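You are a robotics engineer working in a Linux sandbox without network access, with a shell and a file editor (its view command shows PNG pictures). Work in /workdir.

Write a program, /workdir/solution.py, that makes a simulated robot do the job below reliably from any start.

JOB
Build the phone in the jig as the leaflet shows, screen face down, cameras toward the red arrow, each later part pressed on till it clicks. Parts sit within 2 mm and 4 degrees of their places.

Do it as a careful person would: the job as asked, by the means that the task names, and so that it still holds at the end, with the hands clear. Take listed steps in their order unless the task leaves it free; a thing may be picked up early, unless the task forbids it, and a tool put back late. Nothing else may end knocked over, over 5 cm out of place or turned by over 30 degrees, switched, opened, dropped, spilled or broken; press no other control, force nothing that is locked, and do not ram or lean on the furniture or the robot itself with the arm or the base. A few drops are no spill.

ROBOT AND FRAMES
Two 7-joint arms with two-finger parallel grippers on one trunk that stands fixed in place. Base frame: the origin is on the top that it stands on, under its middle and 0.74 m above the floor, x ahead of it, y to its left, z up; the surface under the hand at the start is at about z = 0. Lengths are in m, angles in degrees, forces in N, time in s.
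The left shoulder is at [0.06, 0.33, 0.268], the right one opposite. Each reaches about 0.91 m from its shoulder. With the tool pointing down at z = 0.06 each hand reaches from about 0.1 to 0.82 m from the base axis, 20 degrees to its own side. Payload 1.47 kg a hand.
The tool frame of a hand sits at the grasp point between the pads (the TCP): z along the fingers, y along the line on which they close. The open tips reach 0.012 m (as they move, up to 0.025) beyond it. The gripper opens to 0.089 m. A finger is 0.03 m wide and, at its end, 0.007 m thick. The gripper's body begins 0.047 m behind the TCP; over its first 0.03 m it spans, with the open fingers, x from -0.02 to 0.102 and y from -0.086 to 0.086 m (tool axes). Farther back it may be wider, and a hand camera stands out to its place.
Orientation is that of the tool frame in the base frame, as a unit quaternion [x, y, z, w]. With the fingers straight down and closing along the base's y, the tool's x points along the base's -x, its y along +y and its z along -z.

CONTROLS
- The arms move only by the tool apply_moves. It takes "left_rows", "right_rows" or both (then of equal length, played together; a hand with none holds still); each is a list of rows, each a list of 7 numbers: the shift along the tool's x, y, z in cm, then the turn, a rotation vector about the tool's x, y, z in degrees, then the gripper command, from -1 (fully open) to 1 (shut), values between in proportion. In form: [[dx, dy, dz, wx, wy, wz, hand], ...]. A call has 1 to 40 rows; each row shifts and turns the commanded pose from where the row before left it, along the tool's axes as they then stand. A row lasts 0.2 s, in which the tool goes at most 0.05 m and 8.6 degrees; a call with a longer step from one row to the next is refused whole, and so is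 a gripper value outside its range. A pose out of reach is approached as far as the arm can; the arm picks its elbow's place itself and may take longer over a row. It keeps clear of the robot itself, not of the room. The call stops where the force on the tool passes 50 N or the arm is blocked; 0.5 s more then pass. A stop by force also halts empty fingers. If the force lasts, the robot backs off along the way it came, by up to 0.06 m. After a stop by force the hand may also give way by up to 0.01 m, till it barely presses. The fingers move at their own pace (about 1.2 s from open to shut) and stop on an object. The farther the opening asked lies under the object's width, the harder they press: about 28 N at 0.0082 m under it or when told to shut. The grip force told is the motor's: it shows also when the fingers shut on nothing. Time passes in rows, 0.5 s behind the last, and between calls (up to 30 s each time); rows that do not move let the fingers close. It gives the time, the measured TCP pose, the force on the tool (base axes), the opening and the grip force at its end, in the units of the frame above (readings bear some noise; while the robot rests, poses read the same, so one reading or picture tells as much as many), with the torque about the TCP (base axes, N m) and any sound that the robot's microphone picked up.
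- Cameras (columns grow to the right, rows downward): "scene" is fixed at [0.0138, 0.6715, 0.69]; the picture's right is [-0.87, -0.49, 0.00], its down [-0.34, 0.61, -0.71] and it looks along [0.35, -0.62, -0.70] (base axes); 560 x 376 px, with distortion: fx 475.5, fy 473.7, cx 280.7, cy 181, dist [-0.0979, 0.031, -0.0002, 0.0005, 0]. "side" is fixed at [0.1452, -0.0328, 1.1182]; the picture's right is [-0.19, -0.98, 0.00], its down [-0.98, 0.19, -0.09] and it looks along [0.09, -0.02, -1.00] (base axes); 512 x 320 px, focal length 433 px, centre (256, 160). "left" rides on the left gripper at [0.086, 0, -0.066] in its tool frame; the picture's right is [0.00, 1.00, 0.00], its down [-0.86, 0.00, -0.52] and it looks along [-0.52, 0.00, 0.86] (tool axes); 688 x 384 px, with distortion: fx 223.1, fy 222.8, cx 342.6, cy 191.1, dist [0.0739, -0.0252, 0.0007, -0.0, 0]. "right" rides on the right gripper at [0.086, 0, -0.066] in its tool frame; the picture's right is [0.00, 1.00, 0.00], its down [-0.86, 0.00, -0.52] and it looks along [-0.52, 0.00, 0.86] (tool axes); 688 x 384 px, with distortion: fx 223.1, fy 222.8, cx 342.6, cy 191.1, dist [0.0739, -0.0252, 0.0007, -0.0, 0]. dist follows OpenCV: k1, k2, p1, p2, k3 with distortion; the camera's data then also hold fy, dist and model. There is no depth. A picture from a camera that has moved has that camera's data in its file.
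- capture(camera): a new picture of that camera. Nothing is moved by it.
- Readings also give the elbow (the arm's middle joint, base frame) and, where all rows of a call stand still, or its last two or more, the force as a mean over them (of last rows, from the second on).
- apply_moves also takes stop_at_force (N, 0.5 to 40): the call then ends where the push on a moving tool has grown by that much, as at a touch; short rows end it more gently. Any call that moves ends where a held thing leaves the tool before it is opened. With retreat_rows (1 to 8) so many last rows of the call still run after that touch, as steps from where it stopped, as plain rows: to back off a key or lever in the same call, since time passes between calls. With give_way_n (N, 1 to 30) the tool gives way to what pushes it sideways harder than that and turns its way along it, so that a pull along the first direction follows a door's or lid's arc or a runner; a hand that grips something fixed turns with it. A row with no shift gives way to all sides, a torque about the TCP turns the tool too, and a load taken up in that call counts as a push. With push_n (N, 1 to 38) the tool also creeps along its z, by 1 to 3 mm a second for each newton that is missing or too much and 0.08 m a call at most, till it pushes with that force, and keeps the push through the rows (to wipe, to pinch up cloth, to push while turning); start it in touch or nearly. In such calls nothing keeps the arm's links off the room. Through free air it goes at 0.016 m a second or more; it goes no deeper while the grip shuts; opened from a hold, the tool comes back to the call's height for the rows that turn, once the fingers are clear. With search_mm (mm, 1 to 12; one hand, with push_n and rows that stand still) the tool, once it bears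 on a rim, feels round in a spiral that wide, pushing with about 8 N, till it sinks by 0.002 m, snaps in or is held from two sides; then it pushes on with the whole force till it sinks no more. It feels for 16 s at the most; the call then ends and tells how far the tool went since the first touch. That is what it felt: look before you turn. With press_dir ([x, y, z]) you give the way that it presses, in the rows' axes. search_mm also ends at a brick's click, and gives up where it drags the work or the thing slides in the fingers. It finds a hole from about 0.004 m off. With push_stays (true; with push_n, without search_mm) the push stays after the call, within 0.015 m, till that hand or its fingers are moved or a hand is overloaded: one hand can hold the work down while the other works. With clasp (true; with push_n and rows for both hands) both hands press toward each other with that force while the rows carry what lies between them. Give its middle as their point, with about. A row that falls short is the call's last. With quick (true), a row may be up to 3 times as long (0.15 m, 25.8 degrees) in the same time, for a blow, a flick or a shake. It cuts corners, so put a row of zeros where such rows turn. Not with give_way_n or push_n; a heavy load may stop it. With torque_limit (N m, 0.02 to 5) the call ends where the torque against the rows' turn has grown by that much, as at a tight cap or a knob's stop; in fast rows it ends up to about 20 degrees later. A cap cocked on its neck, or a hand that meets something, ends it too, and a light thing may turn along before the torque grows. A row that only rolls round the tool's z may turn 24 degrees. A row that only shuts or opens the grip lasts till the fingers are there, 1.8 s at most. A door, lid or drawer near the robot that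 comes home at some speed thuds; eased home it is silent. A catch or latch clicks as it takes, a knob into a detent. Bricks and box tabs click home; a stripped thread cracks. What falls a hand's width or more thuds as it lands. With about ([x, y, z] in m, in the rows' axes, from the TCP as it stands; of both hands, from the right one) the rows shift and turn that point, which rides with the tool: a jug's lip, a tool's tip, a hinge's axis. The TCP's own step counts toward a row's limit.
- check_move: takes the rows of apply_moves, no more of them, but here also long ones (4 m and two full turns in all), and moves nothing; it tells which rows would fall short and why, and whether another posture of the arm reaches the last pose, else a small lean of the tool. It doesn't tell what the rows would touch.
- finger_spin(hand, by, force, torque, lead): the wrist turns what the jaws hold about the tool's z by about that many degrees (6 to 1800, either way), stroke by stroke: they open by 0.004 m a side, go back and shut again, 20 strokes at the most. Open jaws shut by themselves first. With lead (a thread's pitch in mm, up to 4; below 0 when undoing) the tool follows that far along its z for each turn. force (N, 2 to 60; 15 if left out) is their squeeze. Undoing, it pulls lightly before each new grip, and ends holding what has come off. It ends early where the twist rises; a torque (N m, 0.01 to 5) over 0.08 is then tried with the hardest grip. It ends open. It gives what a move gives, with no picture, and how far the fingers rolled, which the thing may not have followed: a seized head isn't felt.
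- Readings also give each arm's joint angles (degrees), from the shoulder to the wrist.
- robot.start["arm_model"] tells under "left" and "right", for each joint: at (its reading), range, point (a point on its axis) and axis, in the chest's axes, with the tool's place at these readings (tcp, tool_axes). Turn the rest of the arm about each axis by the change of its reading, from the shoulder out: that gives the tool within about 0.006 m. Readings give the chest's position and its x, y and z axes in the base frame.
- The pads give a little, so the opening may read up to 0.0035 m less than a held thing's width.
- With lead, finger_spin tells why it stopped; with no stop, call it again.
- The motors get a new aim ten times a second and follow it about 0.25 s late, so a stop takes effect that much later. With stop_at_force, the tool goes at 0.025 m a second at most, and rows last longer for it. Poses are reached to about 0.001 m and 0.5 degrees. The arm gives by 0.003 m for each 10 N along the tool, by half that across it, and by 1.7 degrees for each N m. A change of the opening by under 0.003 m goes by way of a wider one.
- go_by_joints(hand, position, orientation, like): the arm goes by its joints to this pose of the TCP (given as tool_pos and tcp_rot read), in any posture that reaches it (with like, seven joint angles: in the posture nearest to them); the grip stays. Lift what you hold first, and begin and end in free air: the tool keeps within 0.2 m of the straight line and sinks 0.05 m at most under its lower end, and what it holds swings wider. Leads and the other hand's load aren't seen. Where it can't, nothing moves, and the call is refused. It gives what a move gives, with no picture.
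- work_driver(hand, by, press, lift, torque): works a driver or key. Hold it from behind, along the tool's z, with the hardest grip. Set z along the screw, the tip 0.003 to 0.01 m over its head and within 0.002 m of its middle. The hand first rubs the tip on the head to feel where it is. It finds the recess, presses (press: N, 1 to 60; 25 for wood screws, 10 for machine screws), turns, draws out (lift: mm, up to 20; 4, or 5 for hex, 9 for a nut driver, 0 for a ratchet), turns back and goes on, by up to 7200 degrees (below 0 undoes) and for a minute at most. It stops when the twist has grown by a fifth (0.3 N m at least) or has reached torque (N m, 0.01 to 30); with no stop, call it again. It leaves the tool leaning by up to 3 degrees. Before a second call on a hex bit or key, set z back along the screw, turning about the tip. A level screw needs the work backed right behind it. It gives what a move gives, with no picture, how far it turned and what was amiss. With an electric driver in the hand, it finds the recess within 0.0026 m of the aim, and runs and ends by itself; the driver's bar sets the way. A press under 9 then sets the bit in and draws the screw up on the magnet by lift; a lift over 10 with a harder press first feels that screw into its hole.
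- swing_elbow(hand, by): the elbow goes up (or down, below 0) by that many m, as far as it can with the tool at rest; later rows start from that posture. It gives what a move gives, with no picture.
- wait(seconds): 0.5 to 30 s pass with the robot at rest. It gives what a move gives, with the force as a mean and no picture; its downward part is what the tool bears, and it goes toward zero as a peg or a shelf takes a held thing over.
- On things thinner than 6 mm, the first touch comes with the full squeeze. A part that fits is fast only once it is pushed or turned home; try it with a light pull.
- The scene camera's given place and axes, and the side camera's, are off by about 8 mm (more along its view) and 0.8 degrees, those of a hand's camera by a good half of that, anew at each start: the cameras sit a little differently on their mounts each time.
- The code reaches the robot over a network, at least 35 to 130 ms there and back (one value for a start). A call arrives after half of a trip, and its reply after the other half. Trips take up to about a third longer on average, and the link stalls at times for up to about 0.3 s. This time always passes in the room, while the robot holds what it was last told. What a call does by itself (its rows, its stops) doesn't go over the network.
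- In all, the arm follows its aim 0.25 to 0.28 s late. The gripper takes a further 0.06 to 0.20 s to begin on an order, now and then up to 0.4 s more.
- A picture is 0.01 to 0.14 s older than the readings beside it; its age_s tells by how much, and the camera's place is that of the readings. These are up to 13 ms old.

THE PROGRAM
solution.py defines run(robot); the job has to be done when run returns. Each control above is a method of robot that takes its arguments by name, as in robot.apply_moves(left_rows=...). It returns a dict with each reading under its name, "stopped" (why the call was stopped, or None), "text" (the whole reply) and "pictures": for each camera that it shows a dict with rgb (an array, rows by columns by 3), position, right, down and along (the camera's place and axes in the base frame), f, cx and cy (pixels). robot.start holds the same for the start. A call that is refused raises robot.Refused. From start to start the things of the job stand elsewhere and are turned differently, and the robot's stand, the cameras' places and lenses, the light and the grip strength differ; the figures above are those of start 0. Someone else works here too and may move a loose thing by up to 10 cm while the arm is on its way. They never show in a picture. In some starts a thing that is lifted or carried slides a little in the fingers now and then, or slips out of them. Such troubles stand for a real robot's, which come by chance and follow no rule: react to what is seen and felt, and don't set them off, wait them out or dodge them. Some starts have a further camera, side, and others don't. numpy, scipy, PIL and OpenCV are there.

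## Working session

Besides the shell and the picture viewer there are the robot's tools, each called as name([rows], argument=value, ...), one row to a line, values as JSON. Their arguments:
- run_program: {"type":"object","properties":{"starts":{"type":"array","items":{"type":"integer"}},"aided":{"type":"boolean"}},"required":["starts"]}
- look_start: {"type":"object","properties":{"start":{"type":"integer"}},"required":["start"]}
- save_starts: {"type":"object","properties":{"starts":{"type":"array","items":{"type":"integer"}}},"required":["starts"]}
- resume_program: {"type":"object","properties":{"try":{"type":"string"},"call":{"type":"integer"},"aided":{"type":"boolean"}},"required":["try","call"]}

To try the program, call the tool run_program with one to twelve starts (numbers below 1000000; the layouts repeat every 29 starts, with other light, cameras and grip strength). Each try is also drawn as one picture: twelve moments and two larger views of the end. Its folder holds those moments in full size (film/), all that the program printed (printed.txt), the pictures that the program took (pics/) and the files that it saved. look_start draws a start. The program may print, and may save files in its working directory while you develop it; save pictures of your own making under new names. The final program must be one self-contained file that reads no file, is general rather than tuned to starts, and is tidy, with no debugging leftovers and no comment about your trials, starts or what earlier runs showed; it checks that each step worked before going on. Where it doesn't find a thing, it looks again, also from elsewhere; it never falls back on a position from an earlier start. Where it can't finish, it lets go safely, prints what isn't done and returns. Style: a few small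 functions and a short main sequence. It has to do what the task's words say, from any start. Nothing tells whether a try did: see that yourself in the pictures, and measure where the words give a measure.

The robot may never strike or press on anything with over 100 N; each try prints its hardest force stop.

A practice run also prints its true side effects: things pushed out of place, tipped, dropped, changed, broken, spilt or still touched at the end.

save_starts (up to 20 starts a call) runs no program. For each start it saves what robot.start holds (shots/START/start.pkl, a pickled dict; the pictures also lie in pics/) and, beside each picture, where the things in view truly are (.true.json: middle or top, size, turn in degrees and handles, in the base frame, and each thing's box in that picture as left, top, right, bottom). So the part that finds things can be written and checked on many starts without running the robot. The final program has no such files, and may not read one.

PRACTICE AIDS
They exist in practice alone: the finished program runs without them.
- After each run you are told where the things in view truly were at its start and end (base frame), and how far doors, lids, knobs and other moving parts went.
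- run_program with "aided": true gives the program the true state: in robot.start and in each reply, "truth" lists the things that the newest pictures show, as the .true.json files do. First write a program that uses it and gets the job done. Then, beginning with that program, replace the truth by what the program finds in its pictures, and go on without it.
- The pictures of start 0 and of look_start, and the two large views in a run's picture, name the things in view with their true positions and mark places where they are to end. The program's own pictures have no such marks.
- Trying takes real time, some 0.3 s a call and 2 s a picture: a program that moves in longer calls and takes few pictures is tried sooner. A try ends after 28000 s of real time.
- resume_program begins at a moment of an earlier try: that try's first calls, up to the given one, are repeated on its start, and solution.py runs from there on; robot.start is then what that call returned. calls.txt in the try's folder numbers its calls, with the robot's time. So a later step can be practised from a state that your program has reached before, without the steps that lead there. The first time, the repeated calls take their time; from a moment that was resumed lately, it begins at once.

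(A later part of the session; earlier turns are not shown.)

```bash
cd /workdir; awk '/== built pouch/{f=1} f' runs/044_start209/log.txt | cut -c1-170 | head -70; echo; echo ==== 207; awk '/== built pouch/{f=1} f' runs/044_start207/log.txt | cut -c1-170 | head -70; grep -n "== built" runs/044_start207/log.txt
```

```text
774/120 == built pouch battery cpu 120 t 1166.80
782/122 examined speaker cover 2 1.13 [199.2 166.7 2.8] 116.32 0.00 False
784/122 plan speaker cover left 6.30 lean 30 0 0 headings -63.68 -90.03 True 0 crowd 0
787/123 before grip 0.69 1.28 [199.2 166.7 2.9]
794/123 gripped [-0.2 -0.5 0.7] 53.10 12.70
799/124 in hand 0.78 [-0.1 -0.2 -0.2] [-0.4 -1.7 0.0] 53.10
805/124 touch [-0.2 0.4 1.2] [] 0
806/124 push 3 [-0.2 0.6 -1.2] 5.92 [snap]
810/124 == built speaker cover cpu 122 t 1223.90
818/126 examined board cover 2 0.92 [439.3 -289.7 6.6] -95.83 6.74 False
820/126 plan board cover right 1.37 lean 30 0 0 headings 84.17 90.19 True 0 crowd 0
823/127 before grip 0.75 1.09 [439.2 -289.7 6.6]
838/127 gripped [-0.9 0.4 0.2] 53.20 13.10
843/128 in hand 0.57 [0.3 -0.4 0.2] [-0.1 -0.5 -0.2] 53.20
849/128 touch [-0.5 0.4 1.7] [] 0
850/128 push 3 [0.2 -0.2 -0.2] 3.35 []
851/128 push 5 [0.0 0.3 -0.2] 6.13 []
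855/128 touch [-0.3 -0.6 2.3] [] 1
856/128 push 3 [0.1 0.1 -1.2] 3.52 []
857/128 push 3 [-0.2 -0.4 0.1] 2.84 []
858/128 push 5 [0.1 0.2 -0.1] 5.54 []
863/128 touch [-0.5 0.4 1.9] [] 2
864/128 push 3 [0.1 0.2 -0.6] 4.86 []
865/128 push 5 [0.0 0.0 -0.1] 4.95 []
873/128 set down [-2.7 -2.6 2.2]
875/128 to press phone chassis
883/128 press [0.1 0.7 0.4] 13
884/128 pressed 3 1
885/128 pressed 5 1
886/128 to press speaker cover
892/128 press [-0.8 0.0 0.1] 13
893/128 pressed 3 1
894/128 pressed 5 1
895/128 to press port board
900/128 press [0.0 0.4 -0.0] 13
901/128 pressed 3 1
902/128 pressed 5 1
903/128 to press vibration motor
908/128 press [0.2 -0.4 -0.0] 13
909/128 pressed 3 1
910/128 pressed 5 1
911/128 to press loudspeaker
917/128 press [-0.1 -0.0 -0.4] 13
918/128 pressed 3 1
919/128 pressed 5 1
920/128 to press pouch battery
926/128 press [0.1 0.1 0.3] 13
927/128 pressed 3 1
928/128 pressed 5 1
929/128 to press zoom camera
935/128 press [-0.5 0.3 0.0] 13
936/128 pressed 3 1
937/128 pressed 5 1
938/128 to press mainboard
943/128 press [0.1 0.7 -4.7] 13
944/128 pressed 3 1
945/128 pressed 5 1
946/128 to press chip shield
953/128 press [-0.4 0.4 -5.8] 13
954/128 pressed 3 1
955/128 pressed 5 1
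956/128 to press card reader
963/128 press [-0.6 -0.2 -6.4] 13
964/128 pressed 3 1
965/128 pressed 5 1
966/128 to press wide camera
973/128 press [-0.5 -0.1 -5.0] 13
974/128 pressed 3 1
975/128 pressed 5 1
976/128 to press earpiece

==== 207
772/107 == built pouch battery cpu 112 t 1085.30
774/107 straightened right 19.52 True
780/109 examined speaker cover 2 1.03 [181.0 -130.4 2.5] 22.84 0.00 False
782/109 plan speaker cover right 1.05 lean 30 0 0 headings 22.84 89.75 True 0 crowd 0
786/110 before grip 0.84 1.22 [181.0 -130.5 2.5]
795/110 gripped [-0.1 0.1 -0.3] 53.10 12.30
800/111 in hand 0.71 [-0.1 -0.2 -0.0] [0.1 0.6 0.0] 53.10
803/111 touch [-0.5 0.0 0.2] [snap] 0
807/111 == built speaker cover cpu 114 t 1142.30
813/113 examined board cover 2 1.01 [304.4 -478.0 3.6] -56.17 0.00 False
815/113 plan board cover right 3.74 lean 18 0 0 headings 123.83 89.75 True 0 crowd 0
818/114 before grip 0.76 1.20 [304.3 -478.0 3.6]
832/114 gripped [-0.0 -0.3 0.5] 53.30 12.00
837/115 in hand 0.70 [-0.0 0.3 -0.4] [0.6 -0.1 -0.1] 53.30
840/115 touch [-0.2 0.1 1.9] [] 0
841/115 push 3 [0.1 0.0 -0.2] 2.41 []
842/115 push 5 [-0.1 0.4 -0.4] 5.04 []
848/115 touch [-0.7 -0.6 1.2] [] 1
849/115 push 3 [-0.1 -0.3 -0.9] 3.45 [snap pop]
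853/115 to press phone chassis
858/115 press [0.2 0.2 0.5] 14
859/115 pressed 3 1
860/115 pressed 5 1
861/115 to press board cover
867/115 press [0.0 -0.5 0.1] 14
868/115 pressed 3 1
869/115 pressed 5 1
870/115 to press mainboard
875/115 press [0.2 0.7 0.0] 14
876/115 pressed 3 1
877/115 pressed 5 1
878/115 to press chip shield
883/115 press [-0.0 -0.7 0.2] 14
884/115 pressed 3 1
885/115 pressed 5 1
886/115 to press wide camera
893/115 press [0.1 0.2 -0.7] 14
894/115 pressed 3 1
895/115 pressed 5 1
896/115 to press earpiece
901/115 press [-0.2 -0.4 0.5] 14
902/115 pressed 3 1
903/115 pressed 5 1
904/115 to press card reader
910/115 press [0.4 0.8 0.1] 14
911/115 pressed 3 1
912/115 pressed 5 1
913/115 to press zoom camera
919/115 press [0.1 -0.1 -1.0] 14
920/115 pressed 3 1
921/115 pressed 5 1
922/115 to press selfie camera
929/115 press [0.5 0.1 0.1] 14
930/115 pressed 3 1
931/115 pressed 5 1
932/115 to press headphone socket
938/115 press [0.9 0.5 0.1] 14
939/115 pressed 3 1
940/115 pressed 5 1
941/115 to press pouch battery
947/115 press [-0.5 0.8 0.4] 14
948/115 pressed 3 1
949/115 pressed 5 1
950/115 to press speaker cover
956/115 press [0.2 -0.4 0.1] 14
957/115 pressed 3 1
958/115 pressed 5 1
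959/115 to press port board
965/115 press [0.2 0.2 0.1] 14
966/115 pressed 3 1
24:188/44 == built touch screen cpu 72 t 318.20
38:236/51 == built phone chassis cpu 77 t 364.50
45:265/55 == built selfie camera cpu 79 t 400.50
52:310/59 == built earpiece cpu 81 t 466.40
59:346/63 == built headphone socket cpu 83 t 508.90
67:380/67 == built port board cpu 85 t 543.60
77:425/73 == built vibration motor cpu 88 t 621.60
86:465/77 == built loudspeaker cpu 91 t 677.20
94:512/81 == built mainboard cpu 94 t 735.00
103:555/85 == built zoom camera cpu 96 t 792.60
110:595/89 == built wide camera cpu 99 t 855.90
121:663/96 == built card reader cpu 103 t 942.70
135:733/103 == built chip shield cpu 108 t 1031.30
142:772/107 == built pouch battery cpu 112 t 1085.30
150:807/111 == built speaker cover cpu 114 t 1142.30
```

```bash
cd /workdir; grep -n "== built\|chassis" runs/044_start200/log.txt | cut -c1-190; awk '/== built speaker cover/{f=1} f' runs/044_start200/log.txt | grep -i "touch\|in hand\|TROUBLE\|push\|chassis\|==" | cut -c1-170 | head -60
```

```text
22:175/44 == built touch screen cpu 70 t 335.30
24:183/46 examined phone chassis 2 0.80 [379.6 -163.7 14.6] -87.79 0.01 False
25:185/46 plan phone chassis right 0.83 lean 30 0 0 headings 92.21 89.98 True 0 crowd 0
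30:215/51 chassis [0.2 -0.4] 0.08 [0.74 0.50 0.60] left
31:215/51 == built phone chassis cpu 75 t 385.30
39:244/55 == built selfie camera cpu 77 t 431.10
46:271/59 == built earpiece cpu 79 t 465.80
54:306/63 == built headphone socket cpu 82 t 513.70
62:335/67 == built port board cpu 84 t 551.70
208:1014/172 == built vibration motor cpu 135 t 1515.70
228:1132/182 == built loudspeaker cpu 141 t 1676.20
235:1167/186 == built mainboard cpu 144 t 1726.40
245:1221/193 chassis [0.3 -0.4] 0.20 [0.53 0.59 0.36] left
246:1221/193 == built zoom camera cpu 147 t 1805.90
253:1264/197 == built wide camera cpu 149 t 1850.90
260:1305/201 == built card reader cpu 151 t 1900.10
269:1344/205 == built chip shield cpu 153 t 1943.80
313:1502/212 chassis [-0.4 -0.1] 0.07 [0.58 0.51 0.51] left
320:1543/216 == built pouch battery cpu 162 t 2210.60
362:1746/238 == built speaker cover cpu 177 t 2453.20
372:1797/242 == built board cover cpu 180 t 2528.10
1746/238 == built speaker cover cpu 177 t 2453.20
1785/242 in hand 0.64 [-0.0 0.2 -0.2] [-0.2 -0.0 -0.1] 53.20
1787/242 touch [0.3 1.3 1.6] [] 0
1788/242 push 3 [0.5 -0.4 -0.4] 3.82 []
1789/242 push 5 [0.1 -0.2 -0.1] 5.93 []
1793/242 touch [-0.1 0.0 1.0] [snap] 1
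1797/242 == built board cover cpu 180 t 2528.10
```

```bash
cd /workdir; ls runs/044_start207 | head -20; cat t66.py; sed -n 1,200p src/c_parts.py | cut -c1-200
```

```text
calls.txt
film
film.png
lite.pkl
log.txt
pics
printed.txt
rec.pkl
solution.py
state_0.pkl
import pickle,sys,glob,re,numpy as np
from main import *
def f(v,n=1): return ' '.join('%5.*f'%(n,x) for x in v)
for arg in sys.argv[1:]:
    run,a0,a1,name=arg.split(':'); run='runs/'+run; part={p.name:p for p in PARTS}[name]
    L=pickle.load(open(run+'/lite.pkl','rb')); b=pickle.load(open(run+'/state_0.pkl','rb')); print(arg,[ (a.side,f(a.jig[:2,3]),'%.2f'%yaw_of(a.jig)) for a in b.arms])
    for j in range(int(a0),int(a1)+1):
        nm,k,r=L[j]
        if 'push_n' not in k: continue
        h='left' if 'left_rows' in k else 'right'; a=[a for a in b.arms if a.side==h][0]; a.read(r); J=a.jig[:3,:3].T
        F=J@r[h+'_force']; M=J@r[h+'_torque']*1000; P=apply(inv(a.jig),a.T[:3,3])-part.seat; M=M+np.cross(P,F)
        C=apply(inv(a.jig)@a.T,np.array([-15,0,tip_depth(a.width)]))-part.seat-[0,0,part.grip[2]]
        print(j,h[0],k['push_n'],'at',f(C),'F',f(F),'@',f([-M[1]/F[2],M[0]/F[2]],0),'Mz %.0f'%M[2],''.join(w[0].upper() for w in re.findall('snap|pop',' '.join(re.findall('heard.*',r['text'])))))

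# ---------------------------------------------------------------- the parts

CORNERS = list(product((1, -1), (1, -1)))
JIG_MODEL = Model(box(0, 0, 175.4, 95.5, 0, 5.9, 'slate', 6), (np.array([(-70.5, 0), (-85.1, 11), (-85.1, -11)]), 5.9, 5.9, 'red'),
            box(0, 0, 133.1, 67.4, 5.9, 14, 'cream'), *[disc(a * 77.8, b * 37.8, 5.8, 5.9, 7, 'silver') for a, b in CORNERS],
            *[box(a * 64.2, b * 23.3, 3.9, 19.8, 14, 18.3, 'cream stop') for a, b in CORNERS],
            *[box(a * 56.3, b * 31.3, 19.8, 3.9, 14, 18.3, 'cream stop') for a, b in CORNERS])


def rim(x, y, length, width, bottom, top, colour):
    """The four walls round a pocket."""
    return ([box(x + a * (length / 2 + 0.7), y, 0.7, width + 2.1, bottom, top, colour) for a in (1, -1)]
            + [box(x, y + a * (width / 2 + 0.7), length + 0.7, 0.7, bottom, top, colour) for a in (1, -1)])


def brackets(x, length):
    """The four corners round a bay of the chassis."""
    return [wall for a, b in CORNERS for wall in (box(x + a * (length / 2 + 0.7), b * 21.5, 0.7, 7, 1.2, 2.8, 'black'),
                                                  box(x + a * (length / 2 - 2.5), b * 24.7, 7, 0.7, 1.2, 2.8, 'black'))]


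def plated(length, width, height, colour, *patches, radius=0):
    """A block with patches (x, y, length, width, colour) printed on top."""
    return [box(0, 0, length, width, 0, height, colour, radius), *[box(*patch[:4], height, height, patch[4]) for patch in patches]]


def underside(x, y, length, width, colour, level=0):
    return box(x, y, length, width, level, level - 0.01, colour)


def cover(length, height, leg, *patches):
    return [*[box(0, side * 25.8, leg, 1.2, 0, height - 1.3, 'navy leg') for side in (1, -1)],
            box(0, 0, length, 52.9, height - 1.3, height, 'navy', 4), *[box(*patch[:4], height, height, patch[4]) for patch in patches]]


CHASSIS_POCKETS = [(-52.9, 16.5, 10, 8), (-53, 0, 8, 13), (-52.9, -16.5, 8, 8),
                   (48.2, 17.3, 18, 13), (48.8, 0, 20, 15), (48.2, -17, 9.6, 9.6)]
BOARD_POCKETS = [(-7.5, 14.9, 13, 13), (8.4, 14.9, 11, 11), (0, -1.7, 27.4, 13.2), (0, -16.5, 22, 11)]
MODELS = {
    'jig': JIG_MODEL,
    'touch screen': Model(*plated(124, 58, 2.6, 'orange', (-14.9, 0, 74, 43.9, 'dark'), (47.1, 0, 26, 18, 'yellow'),
                                  (43.8, 0, 8, 12, 'dark'), radius=7.2), disc(-52.8, -16.5, 6, 2.6, 2.6, 'dark')),
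    'phone chassis': Model(*plated(120.8, 54.8, 1.2, 'grey', *[(*pocket, 'steel') for pocket in CHASSIS_POCKETS],
                                   (-29.2, 0, 32, 48, 'steel'), (12.7, 0, 46, 48, 'steel bay'), radius=6),
                           *[wall for pocket in CHASSIS_POCKETS for wall in rim(*pocket, 1.2, 2.8, 'black')],
                           *brackets(-29.2, 32), *brackets(12.7, 46)),
    'selfie camera': Model(*plated(7.8, 7.8, 4.6, 'orange', (0, 0, 3.8, 3.8, 'dark'))),
    'earpiece': Model(*plated(7.5, 12.5, 4.1, 'silver', (0, 0, 3.8, 9.6, 'dark'))),
    'headphone socket': Model(*plated(9.9, 7.9, 4.9, 'white', (3.1, 0, 2.8, 5.7, 'orange'))),
    'port board': Model(*plated(19.7, 15, 1.5, 'green'), box(5.5, 0, 7.8, 8.2, 1.5, 4.1, 'silver'), box(-5.4, 0, 3.7, 9.7, 1.5, 3.1, 'black')),
    'vibration motor': Model(disc(0, 0, 9.4, 0, 4, 'gold')),
    'loudspeaker': Model(*plated(17.6, 12.5, 4.5, 'black', (0, 0, 13, 8.5, 'silver'))),
    'mainboard': Model(*plated(31.7, 47.8, 2.5, 'green', *[(*pocket, 'moss') for pocket in BOARD_POCKETS],
                               *[(x, y, 0.63 * length, 0.63 * width, 'dark') for x, y, length, width in BOARD_POCKETS]),
                       *[wall for pocket in BOARD_POCKETS for wall in rim(*pocket, 2.5, 3.9, 'silver')],
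                       underside(0, 0, 31.3, 47.4, 'foil')),
    'zoom camera': Model(*plated(10.8, 10.8, 4, 'blue'), disc(0, 0, 7, 4, 4.9, 'lens')),
    'wide camera': Model(*plated(12.7, 12.7, 4.1, 'silver'), disc(0, 0, 9.7, 4.1, 4.9, 'lens')),
    'card reader': Model(*plated(21.6, 10.7, 3.1, 'black', (5, 0, 8.7, 8.3, 'gold'), (-5, 0, 8.7, 8.3, 'gold'))),
    'chip shield': Model(*plated(27.1, 13, 3.1, 'silver', *[(x, y, 1, 1, 'dark') for x in (-9, -3, 3, 9) for y in (-3, 3)], radius=1)),
    'pouch battery': Model(*plated(45.5, 47.7, 5.3, 'dark', (-19.9, 0, 5.7, 47.7, 'yellow')), underside(-19.9, 0, 5.7, 47.7, 'yellow')),
    'speaker cover': Model(*cover(21, 6.3, 14, (0, 0, 10, 30, 'silver'))),
    'board cover': Model(*cover(45.9, 7, 36, (6.1, 15, 29.1, 14.4, 'window'), (-2, -10, 30, 20, 'silver')),
                         underside(6.1, 15, 29.1, 14.4, 'window', 5.7)),
    'back shell': Model(*plated(123.5, 57.6, 10.7, 'jade', (-29.2, 14.9, 30.5, 16, 'window'), radius=7.2)),
    'camera bezel': Model(*plated(34.7, 19.7, 3, 'black', radius=3.6), *[disc(x, 0, 11, 3, 3.7, 'silver') for x in (-8, 8)],
                          *[disc(x, 0, 9.3, 3.7, 3.7, 'lens') for x in (-8, 8)]),
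}

COLOURS = {  # per cent of the brightness round about
    'black': (30, 30, 30), 'dark': (47, 46, 44), 'lens': (28, 29, 31), 'slate': (42, 45, 48), 'steel': (78, 80, 79),
    'steel bay': (100, 101, 98), 'grey': (119, 121, 116), 'silver': (112, 114, 110), 'white': (137, 135, 123),
    'cream': (106, 104, 92), 'cream stop': (106, 104, 92), 'red': (95, 36, 34), 'orange': (125, 85, 52),
    'yellow': (188, 150, 70), 'gold': (115, 98, 47), 'green': (50, 79, 58), 'moss': (50, 70, 54), 'jade': (52, 102, 89),
    'blue': (27, 51, 89), 'navy': (38, 45, 69), 'navy leg': (38, 45, 69), 'foil': (100, 100, 94)}
LEVELS = (0, 6, 13.2)  # the table, the parts boards and the blocks on them
UPRIGHT, UPSIDE_DOWN, ON_SIDE, ON_END = (0, 0), (180, 0), (0, 90), (90, 0)


@dataclass(eq=False)
class Part:
    name: str
    seat: tuple  # where the middle of its underside goes, in the jig's frame
    symmetry: int  # how many turns about its z look alike
    across: int  # 0 if the fingers close along the jig's y as it goes in, 90 if along x
    grip: tuple  # where the finger corners hold it
    waist: float = 0  # its width there, if that is not its whole width
    hover: float = 0  # how far over its seat it is let go, if the fingers have no room lower down
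    pocket: bool = True  # False if it goes onto a flat face
    two_faced: bool = False  # its underside looks like its top
    labelled: bool = False  # but for some print
    legged: bool = False  # it is a thin plate on two legs

    def __post_init__(self):
        self.model = MODELS[self.name]
        self.length = self.model.size.max()
        self.grain = 1 if self.length < 19 else 1.6 if self.length < 60 else 2.4 if self.length < 150 else 4
        self.softness = 1.2 if self.length > 30 else 0.5  # large parts glint
        tipped = [ON_SIDE] + [UPSIDE_DOWN] * (not self.two_faced) + [ON_END] * (self.symmetry < 4)
        self.attitudes = [UPRIGHT] + tipped * int(self.length < 60)
        self.usual_attitudes = self.attitudes if self.length < 18 else [UPRIGHT]

    def flipped(self, T):
        return T @ pose(z=self.model.size[2]) @ turn(x=180)


PARTS = [  # in the order of the leaflet
    Part('touch screen', (0, 0, 14), 1, 0, (0, 0, 0.4)),
    Part('phone chassis', (0, 0, 16.6), 1, 0, (0, 0, -0.9), pocket=False),
    Part('selfie camera', (-52.9, -16.5, 17.8), 4, 90, (0, 0, 2)),
    Part('earpiece', (-53, 0, 17.8), 2, 90, (0, 0, 1.8)),
    Part('headphone socket', (-52.9, 16.5, 17.8), 1, 90, (0, 0, 2)),
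    Part('port board', (48.8, 0, 17.8), 1, 0, (5, 0, 2), waist=8.2),
    Part('vibration motor', (48.2, -17, 17.8), 12, 90, (0, 0, 1.7), two_faced=True),
    Part('loudspeaker', (48.2, 17.3, 17.8), 2, 90, (0, 0, 2)),
    Part('mainboard', (-29.2, 0, 17.8), 1, 0, (0, 0, 0.4)),
    Part('zoom camera', (-20.8, 14.9, 20.3), 4, 0, (0, 0, 2)),
    Part('wide camera', (-36.7, 14.9, 20.3), 4, 0, (0, 0, 2)),
    Part('card reader', (-29.2, -16.5, 20.3), 2, 0, (0, 0, 1.4)),
    Part('chip shield', (-29.2, -1.7, 20.3), 2, 90, (0, 0, 1.45), hover=1.7, two_faced=True),
    Part('pouch battery', (12.7, 0, 17.8), 1, 0, (0, 0, 1.5), two_faced=True, labelled=True),
    Part('speaker cover', (48.3, 0, 17.8), 2, 0, (0, 0, 2), legged=True),
    Part('board cover', (-35.4, 0, 17.8), 1, 0, (0, 0, 2), legged=True),
    Part('back shell', (0, 0, 16.6), 1, 0, (0, 0, 4)),
    Part('camera bezel', (-29.2, 14.9, 27.3), 2, 0, (0, 0, 0.7), pocket=False),
]
SCREEN, CHASSIS, SHELL, JIG = PARTS[0], PARTS[1], PARTS[-2], Part('jig', (0, 0, 0), 1, 0, ())


def assembly(parts):
    """One model of the parts as they sit together, in the frame of the first."""
    shifts = [np.subtract(part.seat, parts[0].seat) for part in parts]
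    return Model(*[(outline + (x, y), bottom + z, top + z, colour)
                   for part, (x, y, z) in zip(parts, shifts) for outline, bottom, top, colour in part.model.prisms])
```

```bash
cd /workdir; sed -n 62,208p runs/044_start200/log.txt | cut -c1-150 | grep -v "^[0-9/]* \(press\|pressed\)" | head -90
```

```text
335/67 == built port board cpu 84 t 551.70
340/68 straightened left -13.07 True
343/69 examined vibration motor 2 0.00 [424.3 175.0 11.0] -0.00 0.00 False
346/70 near []
349/71 near []
352/72 near []
358/74 examined vibration motor 2 0.35 [409.6 285.7 16.7] 20.63 38.00 False
361/75 examined vibration motor 3 0.32 [410.2 286.5 16.5] 21.17 41.43 False
361/75 rival card reader 0.63 True 1.77
367/77 examined vibration motor 2 0.27 [217.3 329.1 4.8] 26.76 90.00 False
370/78 examined vibration motor 3 0.30 [217.2 329.1 4.6] -152.38 90.00 False
376/80 examined vibration motor 2 0.32 [409.7 295.4 15.5] 11.00 22.96 False
379/81 examined vibration motor 3 0.31 [408.7 295.6 16.4] 17.18 36.77 False
379/81 rival card reader 0.60 True 1.63
385/83 examined vibration motor 2 0.01 [328.8 79.6 17.9] -94.87 90.00 False
391/85 examined vibration motor 2 0.08 [413.6 241.3 15.2] 23.65 0.00 False
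397/87 examined vibration motor 2 0.00 [329.1 79.5 17.9] -93.96 90.00 False
401/87 plan vibration motor right 6.60 lean 3 57 0 headings -152.38 -0.00 False 0 crowd 0
407/88 before grip 0.80 0.33 [217.2 329.0 4.6]
413/88 gripped [0.0 -0.0 -0.1] 9.10 19.30
418/88 set down [-1.1 0.1 -0.1]
422/88 straightened right -15.53 True
432/89 straightened left -11.54 True
435/90 examined vibration motor 2 0.78 [160.9 15.4 1.9] 8.28 0.00 True
437/90 plan vibration motor left 0.67 lean 30 0 0 headings 38.28 0.02 True 0 crowd 0
440/91 before grip 0.82 0.67 [161.0 15.3 1.9]
447/91 gripped [-0.2 0.2 -0.3] 9.40 17.10
451/91 straightened left 17.32 True
454/92 in hand 0.73 [-0.3 -0.4 0.1] [0.0 -0.0 0.0] 9.40
466/92 touch [-0.3 0.5 0.3] []
467/92 push 3 [0.3 0.1 -0.5] 5.22 []
468/92 push 5 [0.0 0.0 0.0] 5.54 []
472/92 to press vibration motor
483/93 in place 0.70 1.16
494/95 examined vibration motor 2 0.56 [296.9 -18.9 19.6] 33.70 0.00 True
496/95 plan vibration motor right 13.00 lean 30 0 0 headings 3.70 -0.00 False 0 crowd 0
499/96 before grip 0.64 0.41 [297.1 -18.7 20.1]
503/96 gripped [0.9 -0.1 1.9] 0.20 0.30
504/96 TROUBLE the grip missed
511/98 examined vibration motor 2 0.53 [296.2 -17.4 20.2] 8.87 0.00 True
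513/98 plan vibration motor right 13.00 lean 30 0 0 headings -21.13 -0.00 False 0 crowd 0
516/99 before grip 0.72 0.43 [296.2 -17.4 20.2]
522/99 gripped [0.6 0.4 0.7] 8.40 20.60
523/99 TROUBLE the part slipped out as it was lifted
530/101 examined vibration motor 2 0.59 [296.0 -18.2 19.8] 22.39 0.00 True
532/101 plan vibration motor right 13.00 lean 30 0 0 headings 142.39 0.00 False 0 crowd 0
535/102 before grip 0.67 0.44 [296.1 -18.2 19.8]
538/102 blocked [1.3 0.4 1.3]
538/102 TROUBLE the fingers met something
545/104 examined vibration motor 2 0.59 [295.7 -18.1 22.5] 29.74 36.14 True
548/105 examined vibration motor 3 0.58 [295.5 -18.4 19.7] 18.55 0.00 True
550/105 plan vibration motor right 13.24 lean 30 0 0 headings -41.45 -45.00 False 0 crowd 0
554/106 before grip 0.75 0.47 [295.5 -18.4 19.7]
557/106 blocked [1.0 -0.2 1.4]
557/106 TROUBLE the fingers met something
564/108 examined vibration motor 2 0.59 [296.0 -18.1 20.4] 23.58 0.00 True
566/108 plan vibration motor right 13.45 lean 31 0 0 headings 83.58 0.00 False 0 crowd 0
570/109 before grip 0.54 0.42 [296.0 -18.1 20.4]
573/109 blocked [-0.7 0.6 2.3]
573/109 TROUBLE the fingers met something
580/111 examined vibration motor 2 0.59 [295.6 -18.0 20.3] 12.87 0.00 True
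582/111 plan vibration motor right 13.29 lean 31 0 0 headings 162.87 45.00 False 0 crowd 0
585/112 before grip 0.67 0.48 [295.7 -18.0 20.3]
592/112 gripped [-0.8 -0.1 1.0] 0.00 0.10
593/112 TROUBLE the grip missed
600/114 examined vibration motor 2 0.54 [296.4 -18.0 20.0] 19.44 0.00 True
602/114 plan vibration motor right 13.85 lean 45 0 0 headings -40.56 45.00 False 0 crowd 0
605/115 before grip 0.80 0.47 [296.4 -18.0 19.9]
609/115 gripped [1.1 -1.6 1.9] 0.00 0.00
610/115 TROUBLE the grip missed
617/117 examined vibration motor 2 0.60 [295.5 -17.3 19.7] 6.91 0.00 True
619/117 plan vibration motor right 13.50 lean 45 0 0 headings 126.91 0.00 False 0 crowd 0
622/118 before grip 0.85 0.53 [295.4 -17.3 19.6]
625/118 blocked [1.2 0.7 1.5]
625/118 TROUBLE the fingers met something
632/120 examined vibration motor 2 0.60 [295.0 -17.4 20.2] 9.01 0.00 True
634/120 plan vibration motor right 13.82 lean 45 0 0 headings 159.01 45.00 False 0 crowd 0
637/121 before grip 0.82 0.52 [295.0 -17.4 20.3]
645/121 gripped [-0.9 1.0 1.3] 5.80 5.80
646/121 TROUBLE the grip missed
653/123 examined vibration motor 2 0.55 [295.9 -18.6 20.1] 18.80 0.00 True
657/123 plan vibration motor left 15.03 lean 31 0 0 headings 48.80 -0.00 False 0 crowd 0
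660/124 before grip 0.71 0.46 [295.9 -18.6 20.1]
666/124 gripped [-0.0 0.1 -0.7] 9.20 18.10
671/124 set down [0.6 1.1 0.6]
684/126 examined vibration motor 2 0.77 [160.9 -14.2 2.1] 24.80 0.00 True
686/126 plan vibration motor right 3.61 lean 62 -76.28 0 headings 24.80 135.00 False 0 crowd 0
690/127 before grip 0.78 0.65 [160.9 -14.2 2.1]
705/127 gripped [-0.4 -1.1 0.3] 9.30 18.80
711/127 set down [0.0 0.5 1.0]
```

```bash
cd /workdir; export OMP_NUM_THREADS=1 OPENBLAS_NUM_THREADS=1; for d in runs/044_*; do echo $d; grep " chassis \[" $d/log.txt | tail -1 | cut -c1-100; awk '/== built pouch battery/{f=1} /== built back shell/{f=0} f' $d/log.txt | grep "touch\|push\|in hand\|==" | cut -c1-100 | sed 's/^\([0-9]*\)\/[0-9]*/\1/' | head -24; done
```

```text
runs/044_start200
1502/212 chassis [-0.4 -0.1] 0.07 [0.58 0.51 0.51] left
1543 == built pouch battery cpu 162 t 2210.60
1732 in hand 0.77 [0.2 0.2 -0.3] [-0.2 -1.9 -0.1] 53.20
1741 touch [-0.5 0.8 1.0] [] 0
1742 push 3 [-0.2 -0.4 -0.8] 2.28 [snap]
1746 == built speaker cover cpu 177 t 2453.20
1785 in hand 0.64 [-0.0 0.2 -0.2] [-0.2 -0.0 -0.1] 53.20
1787 touch [0.3 1.3 1.6] [] 0
1788 push 3 [0.5 -0.4 -0.4] 3.82 []
1789 push 5 [0.1 -0.2 -0.1] 5.93 []
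1793 touch [-0.1 0.0 1.0] [snap] 1
1797 == built board cover cpu 180 t 2528.10
runs/044_start201
854/137 chassis [-0.8 0.0] -0.31 [0.47 0.46 0.51] left
928 == built pouch battery cpu 144 t 1374.10
953 in hand 0.65 [0.2 -0.3 0.1] [-0.1 -0.1 -0.2] 53.00
964 touch [-0.1 -0.2 1.2] [snap] 0
968 == built speaker cover cpu 146 t 1427.20
999 in hand 0.47 [-0.0 0.4 0.0] [-0.1 -0.7 0.5] 53.10
1003 touch [0.5 -0.4 0.3] [snap] 0
1007 == built board cover cpu 149 t 1485.30
1027 in hand 0.26 [0.1 -0.1 0.7] [1.7 0.0 -0.0] 57.90
1029 touch [-0.3 0.0 1.0] [] 0
1030 push 3 [-0.1 -0.1 -1.3] 1.83 [snap]
runs/044_start202
323/65 chassis [-0.4 0.1] 0.30 [0.76 0.52 0.46] left
864 == built pouch battery cpu 118 t 1264.90
894 in hand 0.81 [0.5 -0.4 -0.4] [-1.2 -5.2 -0.1] 52.90
898 touch [0.3 0.2 0.7] [] 0
899 push 3 [-0.1 0.6 -1.1] 1.56 [snap]
903 == built speaker cover cpu 120 t 1322.90
938 in hand 0.42 [-0.7 0.5 -0.3] [-0.3 0.4 -0.0] 53.30
945 touch [-0.1 0.2 0.6] [snap] 0
949 == built board cover cpu 124 t 1383.00
971 in hand 0.23 [-0.8 0.1 0.3] [0.1 0.8 -0.9] 57.80
983 touch [-0.7 0.5 1.0] [] 0
984 push 3 [0.0 0.0 -0.2] 2.32 []
985 push 5 [-0.3 -0.5 -0.9] 2.49 [snap]
runs/044_start203
235/55 chassis [-0.6 -0.0] 0.02 [0.48 0.51 0.53] right
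1147 == built pouch battery cpu 152 t 1649.00
1199 in hand 0.50 [0.1 -0.1 -0.4] [0.4 -0.0 0.3] 53.10
1203 touch [-0.3 -0.1 0.7] [snap] 0
1207 == built speaker cover cpu 156 t 1730.40
1228 in hand 0.49 [-0.1 0.2 -0.2] [0.8 -0.7 -0.3] 53.10
1236 touch [0.0 -0.4 0.7] [snap] 0
1240 == built board cover cpu 159 t 1770.90
1263 in hand 0.54 [0.2 0.1 0.1] [2.0 -0.1 0.6] 57.90
1275 touch [0.4 0.1 0.9] [snap] 0
runs/044_start204
256/55 chassis [-0.2 0.0] -0.02 [0.46 0.75 0.72] left
793 == built pouch battery cpu 120 t 1135.10
818 in hand 0.59 [-0.6 -0.6 -0.0] [0.1 0.1 0.3] 53.20
822 touch [0.1 -0.2 0.5] [] 0
823 push 3 [0.1 0.1 -1.2] 2.43 [snap]
827 == built speaker cover cpu 122 t 1181.40
846 in hand 0.64 [0.6 0.5 -0.2] [0.8 0.3 0.6] 53.30
850 touch [-0.5 0.0 0.8] [] 0
851 push 3 [-0.1 0.0 -1.1] 0.97 [snap]
855 == built board cover cpu 126 t 1224.20
874 in hand 0.30 [-1.3 -0.3 1.0] [-2.2 1.7 -0.3] 58.10
882 touch [-0.6 0.3 1.2] [] 0
883 push 3 [0.0 -0.1 -0.3] 2.41 []
884 push 5 [-0.1 -0.2 -0.5] 5.88 [snap]
runs/044_start205
817/118 chassis [-0.6 -0.2] -0.06 [0.52 0.62 0.52] left
752 == built pouch battery cpu 112 t 1104.90
793 in hand 0.61 [1.5 -0.4 0.9] [-1.0 -1.1 1.2] 53.80
796 touch [0.1 -0.9 -0.3] [] 0
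797 push 3 [0.0 -0.2 -0.9] 5.08 []
798 push 5 [0.1 0.0 -0.1] 5.87 []
848 in hand 0.63 [-0.2 0.2 0.2] [0.3 0.5 0.9] 53.20
851 touch [0.2 -0.4 0.1] [snap] 0
855 == built speaker cover cpu 117 t 1256.40
884 in hand 0.45 [0.4 0.3 0.3] [-0.5 -0.8 0.5] 53.10
891 touch [0.5 0.0 1.0] [] 0
892 push 3 [0.2 0.6 -1.0] 3.05 [snap]
896 == built board cover cpu 120 t 1314.10
920 in hand 0.20 [0.1 -0.2 0.3] [-0.1 -0.5 0.4] 58.00
924 touch [-0.5 1.0 8.2] [] 0
927 touch [0.8 -1.7 7.9] [] 1
933 touch [-0.1 1.1 8.0] [] 2
936 touch [0.1 -0.1 0.9] [] 3
937 push 3 [-0.1 0.1 -0.9] 1.88 [snap]
runs/044_start206
1063/145 chassis [0.1 0.1] -0.52 [0.51 0.49 0.54] left
966 == built pouch battery cpu 126 t 1338.00
991 in hand 0.83 [0.4 0.0 -0.1] [0.2 0.9 0.1] 53.40
995 touch [0.1 0.3 0.5] [] 0
996 push 3 [0.0 0.0 -1.1] 2.33 [snap]
1000 == built speaker cover cpu 128 t 1385.00
1027 in hand 0.62 [0.1 -0.5 -0.1] [-0.1 -0.4 0.5] 52.90
1038 touch [-1.0 0.7 0.9] [] 0
1039 push 3 [0.1 -0.1 -0.4] 4.86 []
1040 push 5 [0.0 0.0 0.0] 4.89 []
1095 in hand 0.56 [0.7 0.1 0.0] [0.8 -0.2 -0.0] 53.30
1107 touch [-0.2 -0.7 2.8] [] 0
1108 push 3 [0.1 0.1 -2.2] 2.63 [snap]
1112 == built board cover cpu 137 t 1548.00
1131 in hand 0.23 [0.3 0.4 0.3] [0.5 -1.7 0.6] 58.30
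1137 touch [-0.1 -0.1 0.9] [snap] 0
runs/044_start207
663/96 chassis [-0.8 0.5] -0.16 [0.48 0.47 0.61] right
772 == built pouch battery cpu 112 t 1085.30
800 in hand 0.71 [-0.1 -0.2 -0.0] [0.1 0.6 0.0] 53.10
803 touch [-0.5 0.0 0.2] [snap] 0
807 == built speaker cover cpu 114 t 1142.30
837 in hand 0.70 [-0.0 0.3 -0.4] [0.6 -0.1 -0.1] 53.30
840 touch [-0.2 0.1 1.9] [] 0
841 push 3 [0.1 0.0 -0.2] 2.41 []
842 push 5 [-0.1 0.4 -0.4] 5.04 []
848 touch [-0.7 -0.6 1.2] [] 1
849 push 3 [-0.1 -0.3 -0.9] 3.45 [snap pop]
runs/044_start208
253/52 chassis [-0.6 0.4] -0.05 [0.73 0.52 0.52] left
894 == built pouch battery cpu 126 t 1262.80
927 in hand 0.75 [0.8 0.1 -0.9] [0.1 -2.1 -0.2] 53.00
930 touch [-0.2 -0.3 1.1] [] 0
931 push 3 [0.0 0.2 -0.8] 1.46 [snap]
935 == built speaker cover cpu 128 t 1331.50
966 in hand 0.72 [0.5 0.4 -0.6] [0.8 -0.4 0.3] 53.20
978 touch [0.2 -0.3 0.3] [snap] 0
982 == built board cover cpu 132 t 1401.90
1004 in hand 0.35 [0.2 -0.2 0.7] [0.2 1.6 -0.3] 58.30
1007 touch [0.2 0.5 3.2] [] 0
1008 push 3 [0.3 0.0 -1.0] 5.75 []
1009 push 3 [-0.1 0.1 0.0] 3.53 []
1010 push 5 [0.1 0.1 0.0] 6.35 []
1019 touch [-0.4 -0.9 8.1] [] 1
1022 touch [-0.2 1.1 9.4] [] 2
1029 touch [-1.1 -0.9 2.2] [] 3
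1030 push 3 [0.1 0.0 -0.2] 2.34 []
1031 push 5 [0.3 -0.7 -1.1] 5.18 [snap]
runs/044_start209
706/112 chassis [0.3 0.1] -0.04 [0.46 0.40 0.49] left
774 == built pouch battery cpu 120 t 1166.80
799 in hand 0.78 [-0.1 -0.2 -0.2] [-0.4 -1.7 0.0] 53.10
805 touch [-0.2 0.4 1.2] [] 0
806 push 3 [-0.2 0.6 -1.2] 5.92 [snap]
810 == built speaker cover cpu 122 t 1223.90
843 in hand 0.57 [0.3 -0.4 0.2] [-0.1 -0.5 -0.2] 53.20
849 touch [-0.5 0.4 1.7] [] 0
850 push 3 [0.2 -0.2 -0.2] 3.35 []
851 push 5 [0.0 0.3 -0.2] 6.13 []
855 touch [-0.3 -0.6 2.3] [] 1
856 push 3 [0.1 0.1 -1.2] 3.52 []
857 push 3 [-0.2 -0.4 0.1] 2.84 []
858 push 5 [0.1 0.2 -0.1] 5.54 []
863 touch [-0.5 0.4 1.9] [] 2
864 push 3 [0.1 0.2 -0.6] 4.86 []
865 push 5 [0.0 0.0 -0.1] 4.95 []
1162 in hand 0.70 [0.1 -0.7 0.3] [-1.7 -0.1 -0.4] 53.40
1164 touch [-0.1 -0.2 6.7] [] 0
1167 touch [-0.5 -0.1 6.6] [] 1
1170 touch [0.2 0.5 6.4] [] 2
1173 touch [-0.6 0.2 6.7] [] 3
1178 touch [-0.9 0.4 6.6] [] 4
1182 touch [0.2 0.4 6.4] [] 5
1187 touch [0.1 -0.1 6.3] [] 6
runs/044_start210
262/53 chassis [-0.1 0.2] -0.14 [0.72 0.49 0.57] left
1200 == built pouch battery cpu 137 t 1742.70
1232 in hand 0.71 [0.0 -0.0 -0.1] [-0.1 -1.4 -0.2] 53.10
1235 touch [-0.7 -0.7 0.9] [snap] 0
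1239 == built speaker cover cpu 139 t 1795.80
1263 in hand 0.45 [0.6 -0.2 0.2] [0.3 -0.9 -0.5] 53.30
1275 touch [-0.5 -0.2 0.3] [snap] 0
1279 == built board cover cpu 143 t 1856.00
1324 in hand 0.14 [-1.3 -0.4 -1.0] [-1.4 1.8 -0.4] 57.50
1329 touch [-0.5 0.4 6.6] [] 0
1333 touch [0.7 -0.9 6.8] [] 1
1340 touch [-0.9 0.1 6.3] [] 2
1352 touch [0.3 0.7 6.3] [] 3
1355 touch [-0.8 -0.4 6.4] [] 4
1358 touch [0.6 0.3 6.7] [] 5
1362 touch [-0.1 -0.6 6.6] [] 6
1363 push 3 [0.4 0.1 -1.3] 1.18 [snap]
runs/044_start211
297/52 chassis [-0.3 0.2] -0.10 [0.65 0.43 0.59] left
749 == built pouch battery cpu 96 t 1059.40
773 in hand 0.84 [0.4 0.3 1.1] [-0.4 1.0 -0.6] 53.10
779 touch [0.3 0.6 0.5] [] 0
780 push 3 [0.0 -0.1 -0.5] 3.64 []
781 push 5 [-0.2 0.7 -0.7] 5.79 [snap]
785 == built speaker cover cpu 98 t 1118.80
819 in hand 0.60 [-0.5 -0.2 -0.2] [0.2 -0.4 -0.4] 53.20
822 touch [-0.2 0.2 1.3] [] 0
823 push 3 [-0.2 -0.2 -0.8] 0.95 [snap]
827 == built board cover cpu 103 t 1182.90
848 in hand 0.61 [0.2 0.7 0.2] [4.5 -1.2 -1.0] 58.10
860 touch [0.4 0.9 8.9] [] 0
863 touch [-0.5 -1.7 7.8] [] 1
868 touch [-1.4 0.4 1.5] [] 2
869 push 3 [0.0 0.1 -0.4] 2.77 []
870 push 5 [-0.4 -0.4 -0.4] 4.13 [snap]
```

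```bash
cd /workdir; export OMP_NUM_THREADS=1 OPENBLAS_NUM_THREADS=1; python t66.py '044_start209:845:872:board cover' '044_start207:838:852:board cover' '044_start200:1785:1795:board cover'; sed -n '866,868p' runs/044_start209/calls.txt | cut -c1-400; tail -30 runs/044_start207/printed.txt | cut -c1-300
```

```text
044_start209:845:872:board cover [('left', '313.0  30.1', '-89.99'), ('right', '313.1  30.1', '-89.76')]
850 r 3 at  -0.1   0.6   1.6 F  -1.2  -0.4   3.1 @     0    -2 Mz -10 
851 r 5 at  -0.4   0.7   1.4 F   0.9  -0.9   6.0 @     0     7 Mz -12 
856 r 3 at  -0.2  -0.4   1.2 F   0.9   0.2   3.4 @   -12     7 Mz -19 
857 r 3 at   0.2  -0.6   1.3 F  -0.9   0.7   2.6 @    -7    -1 Mz 31 
858 r 5 at   0.1  -0.5   1.2 F   0.6  -0.3   5.5 @    -2     8 Mz 10 
864 r 3 at  -0.5   0.6   1.4 F   0.7  -1.4   4.6 @   -10     6 Mz 18 
865 r 5 at  -0.5   0.6   1.3 F   0.7  -1.7   4.6 @   -10    16 Mz 38 
044_start207:838:852:board cover [('left', '313.1 -69.8', '-89.86'), ('right', '313.1 -70.1', '-90.09')]
841 r 3 at  -0.9   0.7   2.3 F   1.1  -1.0   1.9 @   -27   -15 Mz -7 
842 r 5 at  -1.3   0.6   1.9 F   0.8  -1.3   4.8 @     5   -14 Mz 32 
849 r 3 at  -1.2  -0.1   0.9 F   0.3  -0.5   3.4 @   -11    33 Mz -3 SP
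850 r 2 at  -1.3   0.1   0.8 F   0.5   0.0  -0.4 @    65     0 Mz -40 
044_start200:1785:1795:board cover [('left', '313.0  30.1', '-90.06'), ('right', '313.0  30.0', '-90.02')]
1788 l 3 at   0.8   1.5   1.2 F  -0.6  -1.4   3.5 @     5   -27 Mz -1 
1789 l 5 at   1.0   1.6   1.1 F  -0.9  -2.5   5.3 @    14   -19 Mz -10 
1794 l 2 at  -1.4  -0.4   2.3 F  -0.3   0.4  -0.1 @  -179   114 Mz -7 
866 1305.2 s apply_moves
867 1306.2 s apply_moves
868 1307.2 s apply_moves
Stopped: a latch came open as the board cover went in. Not built in: back shell, camera bezel
1132 calls, cpu 118 time 1493.5
```

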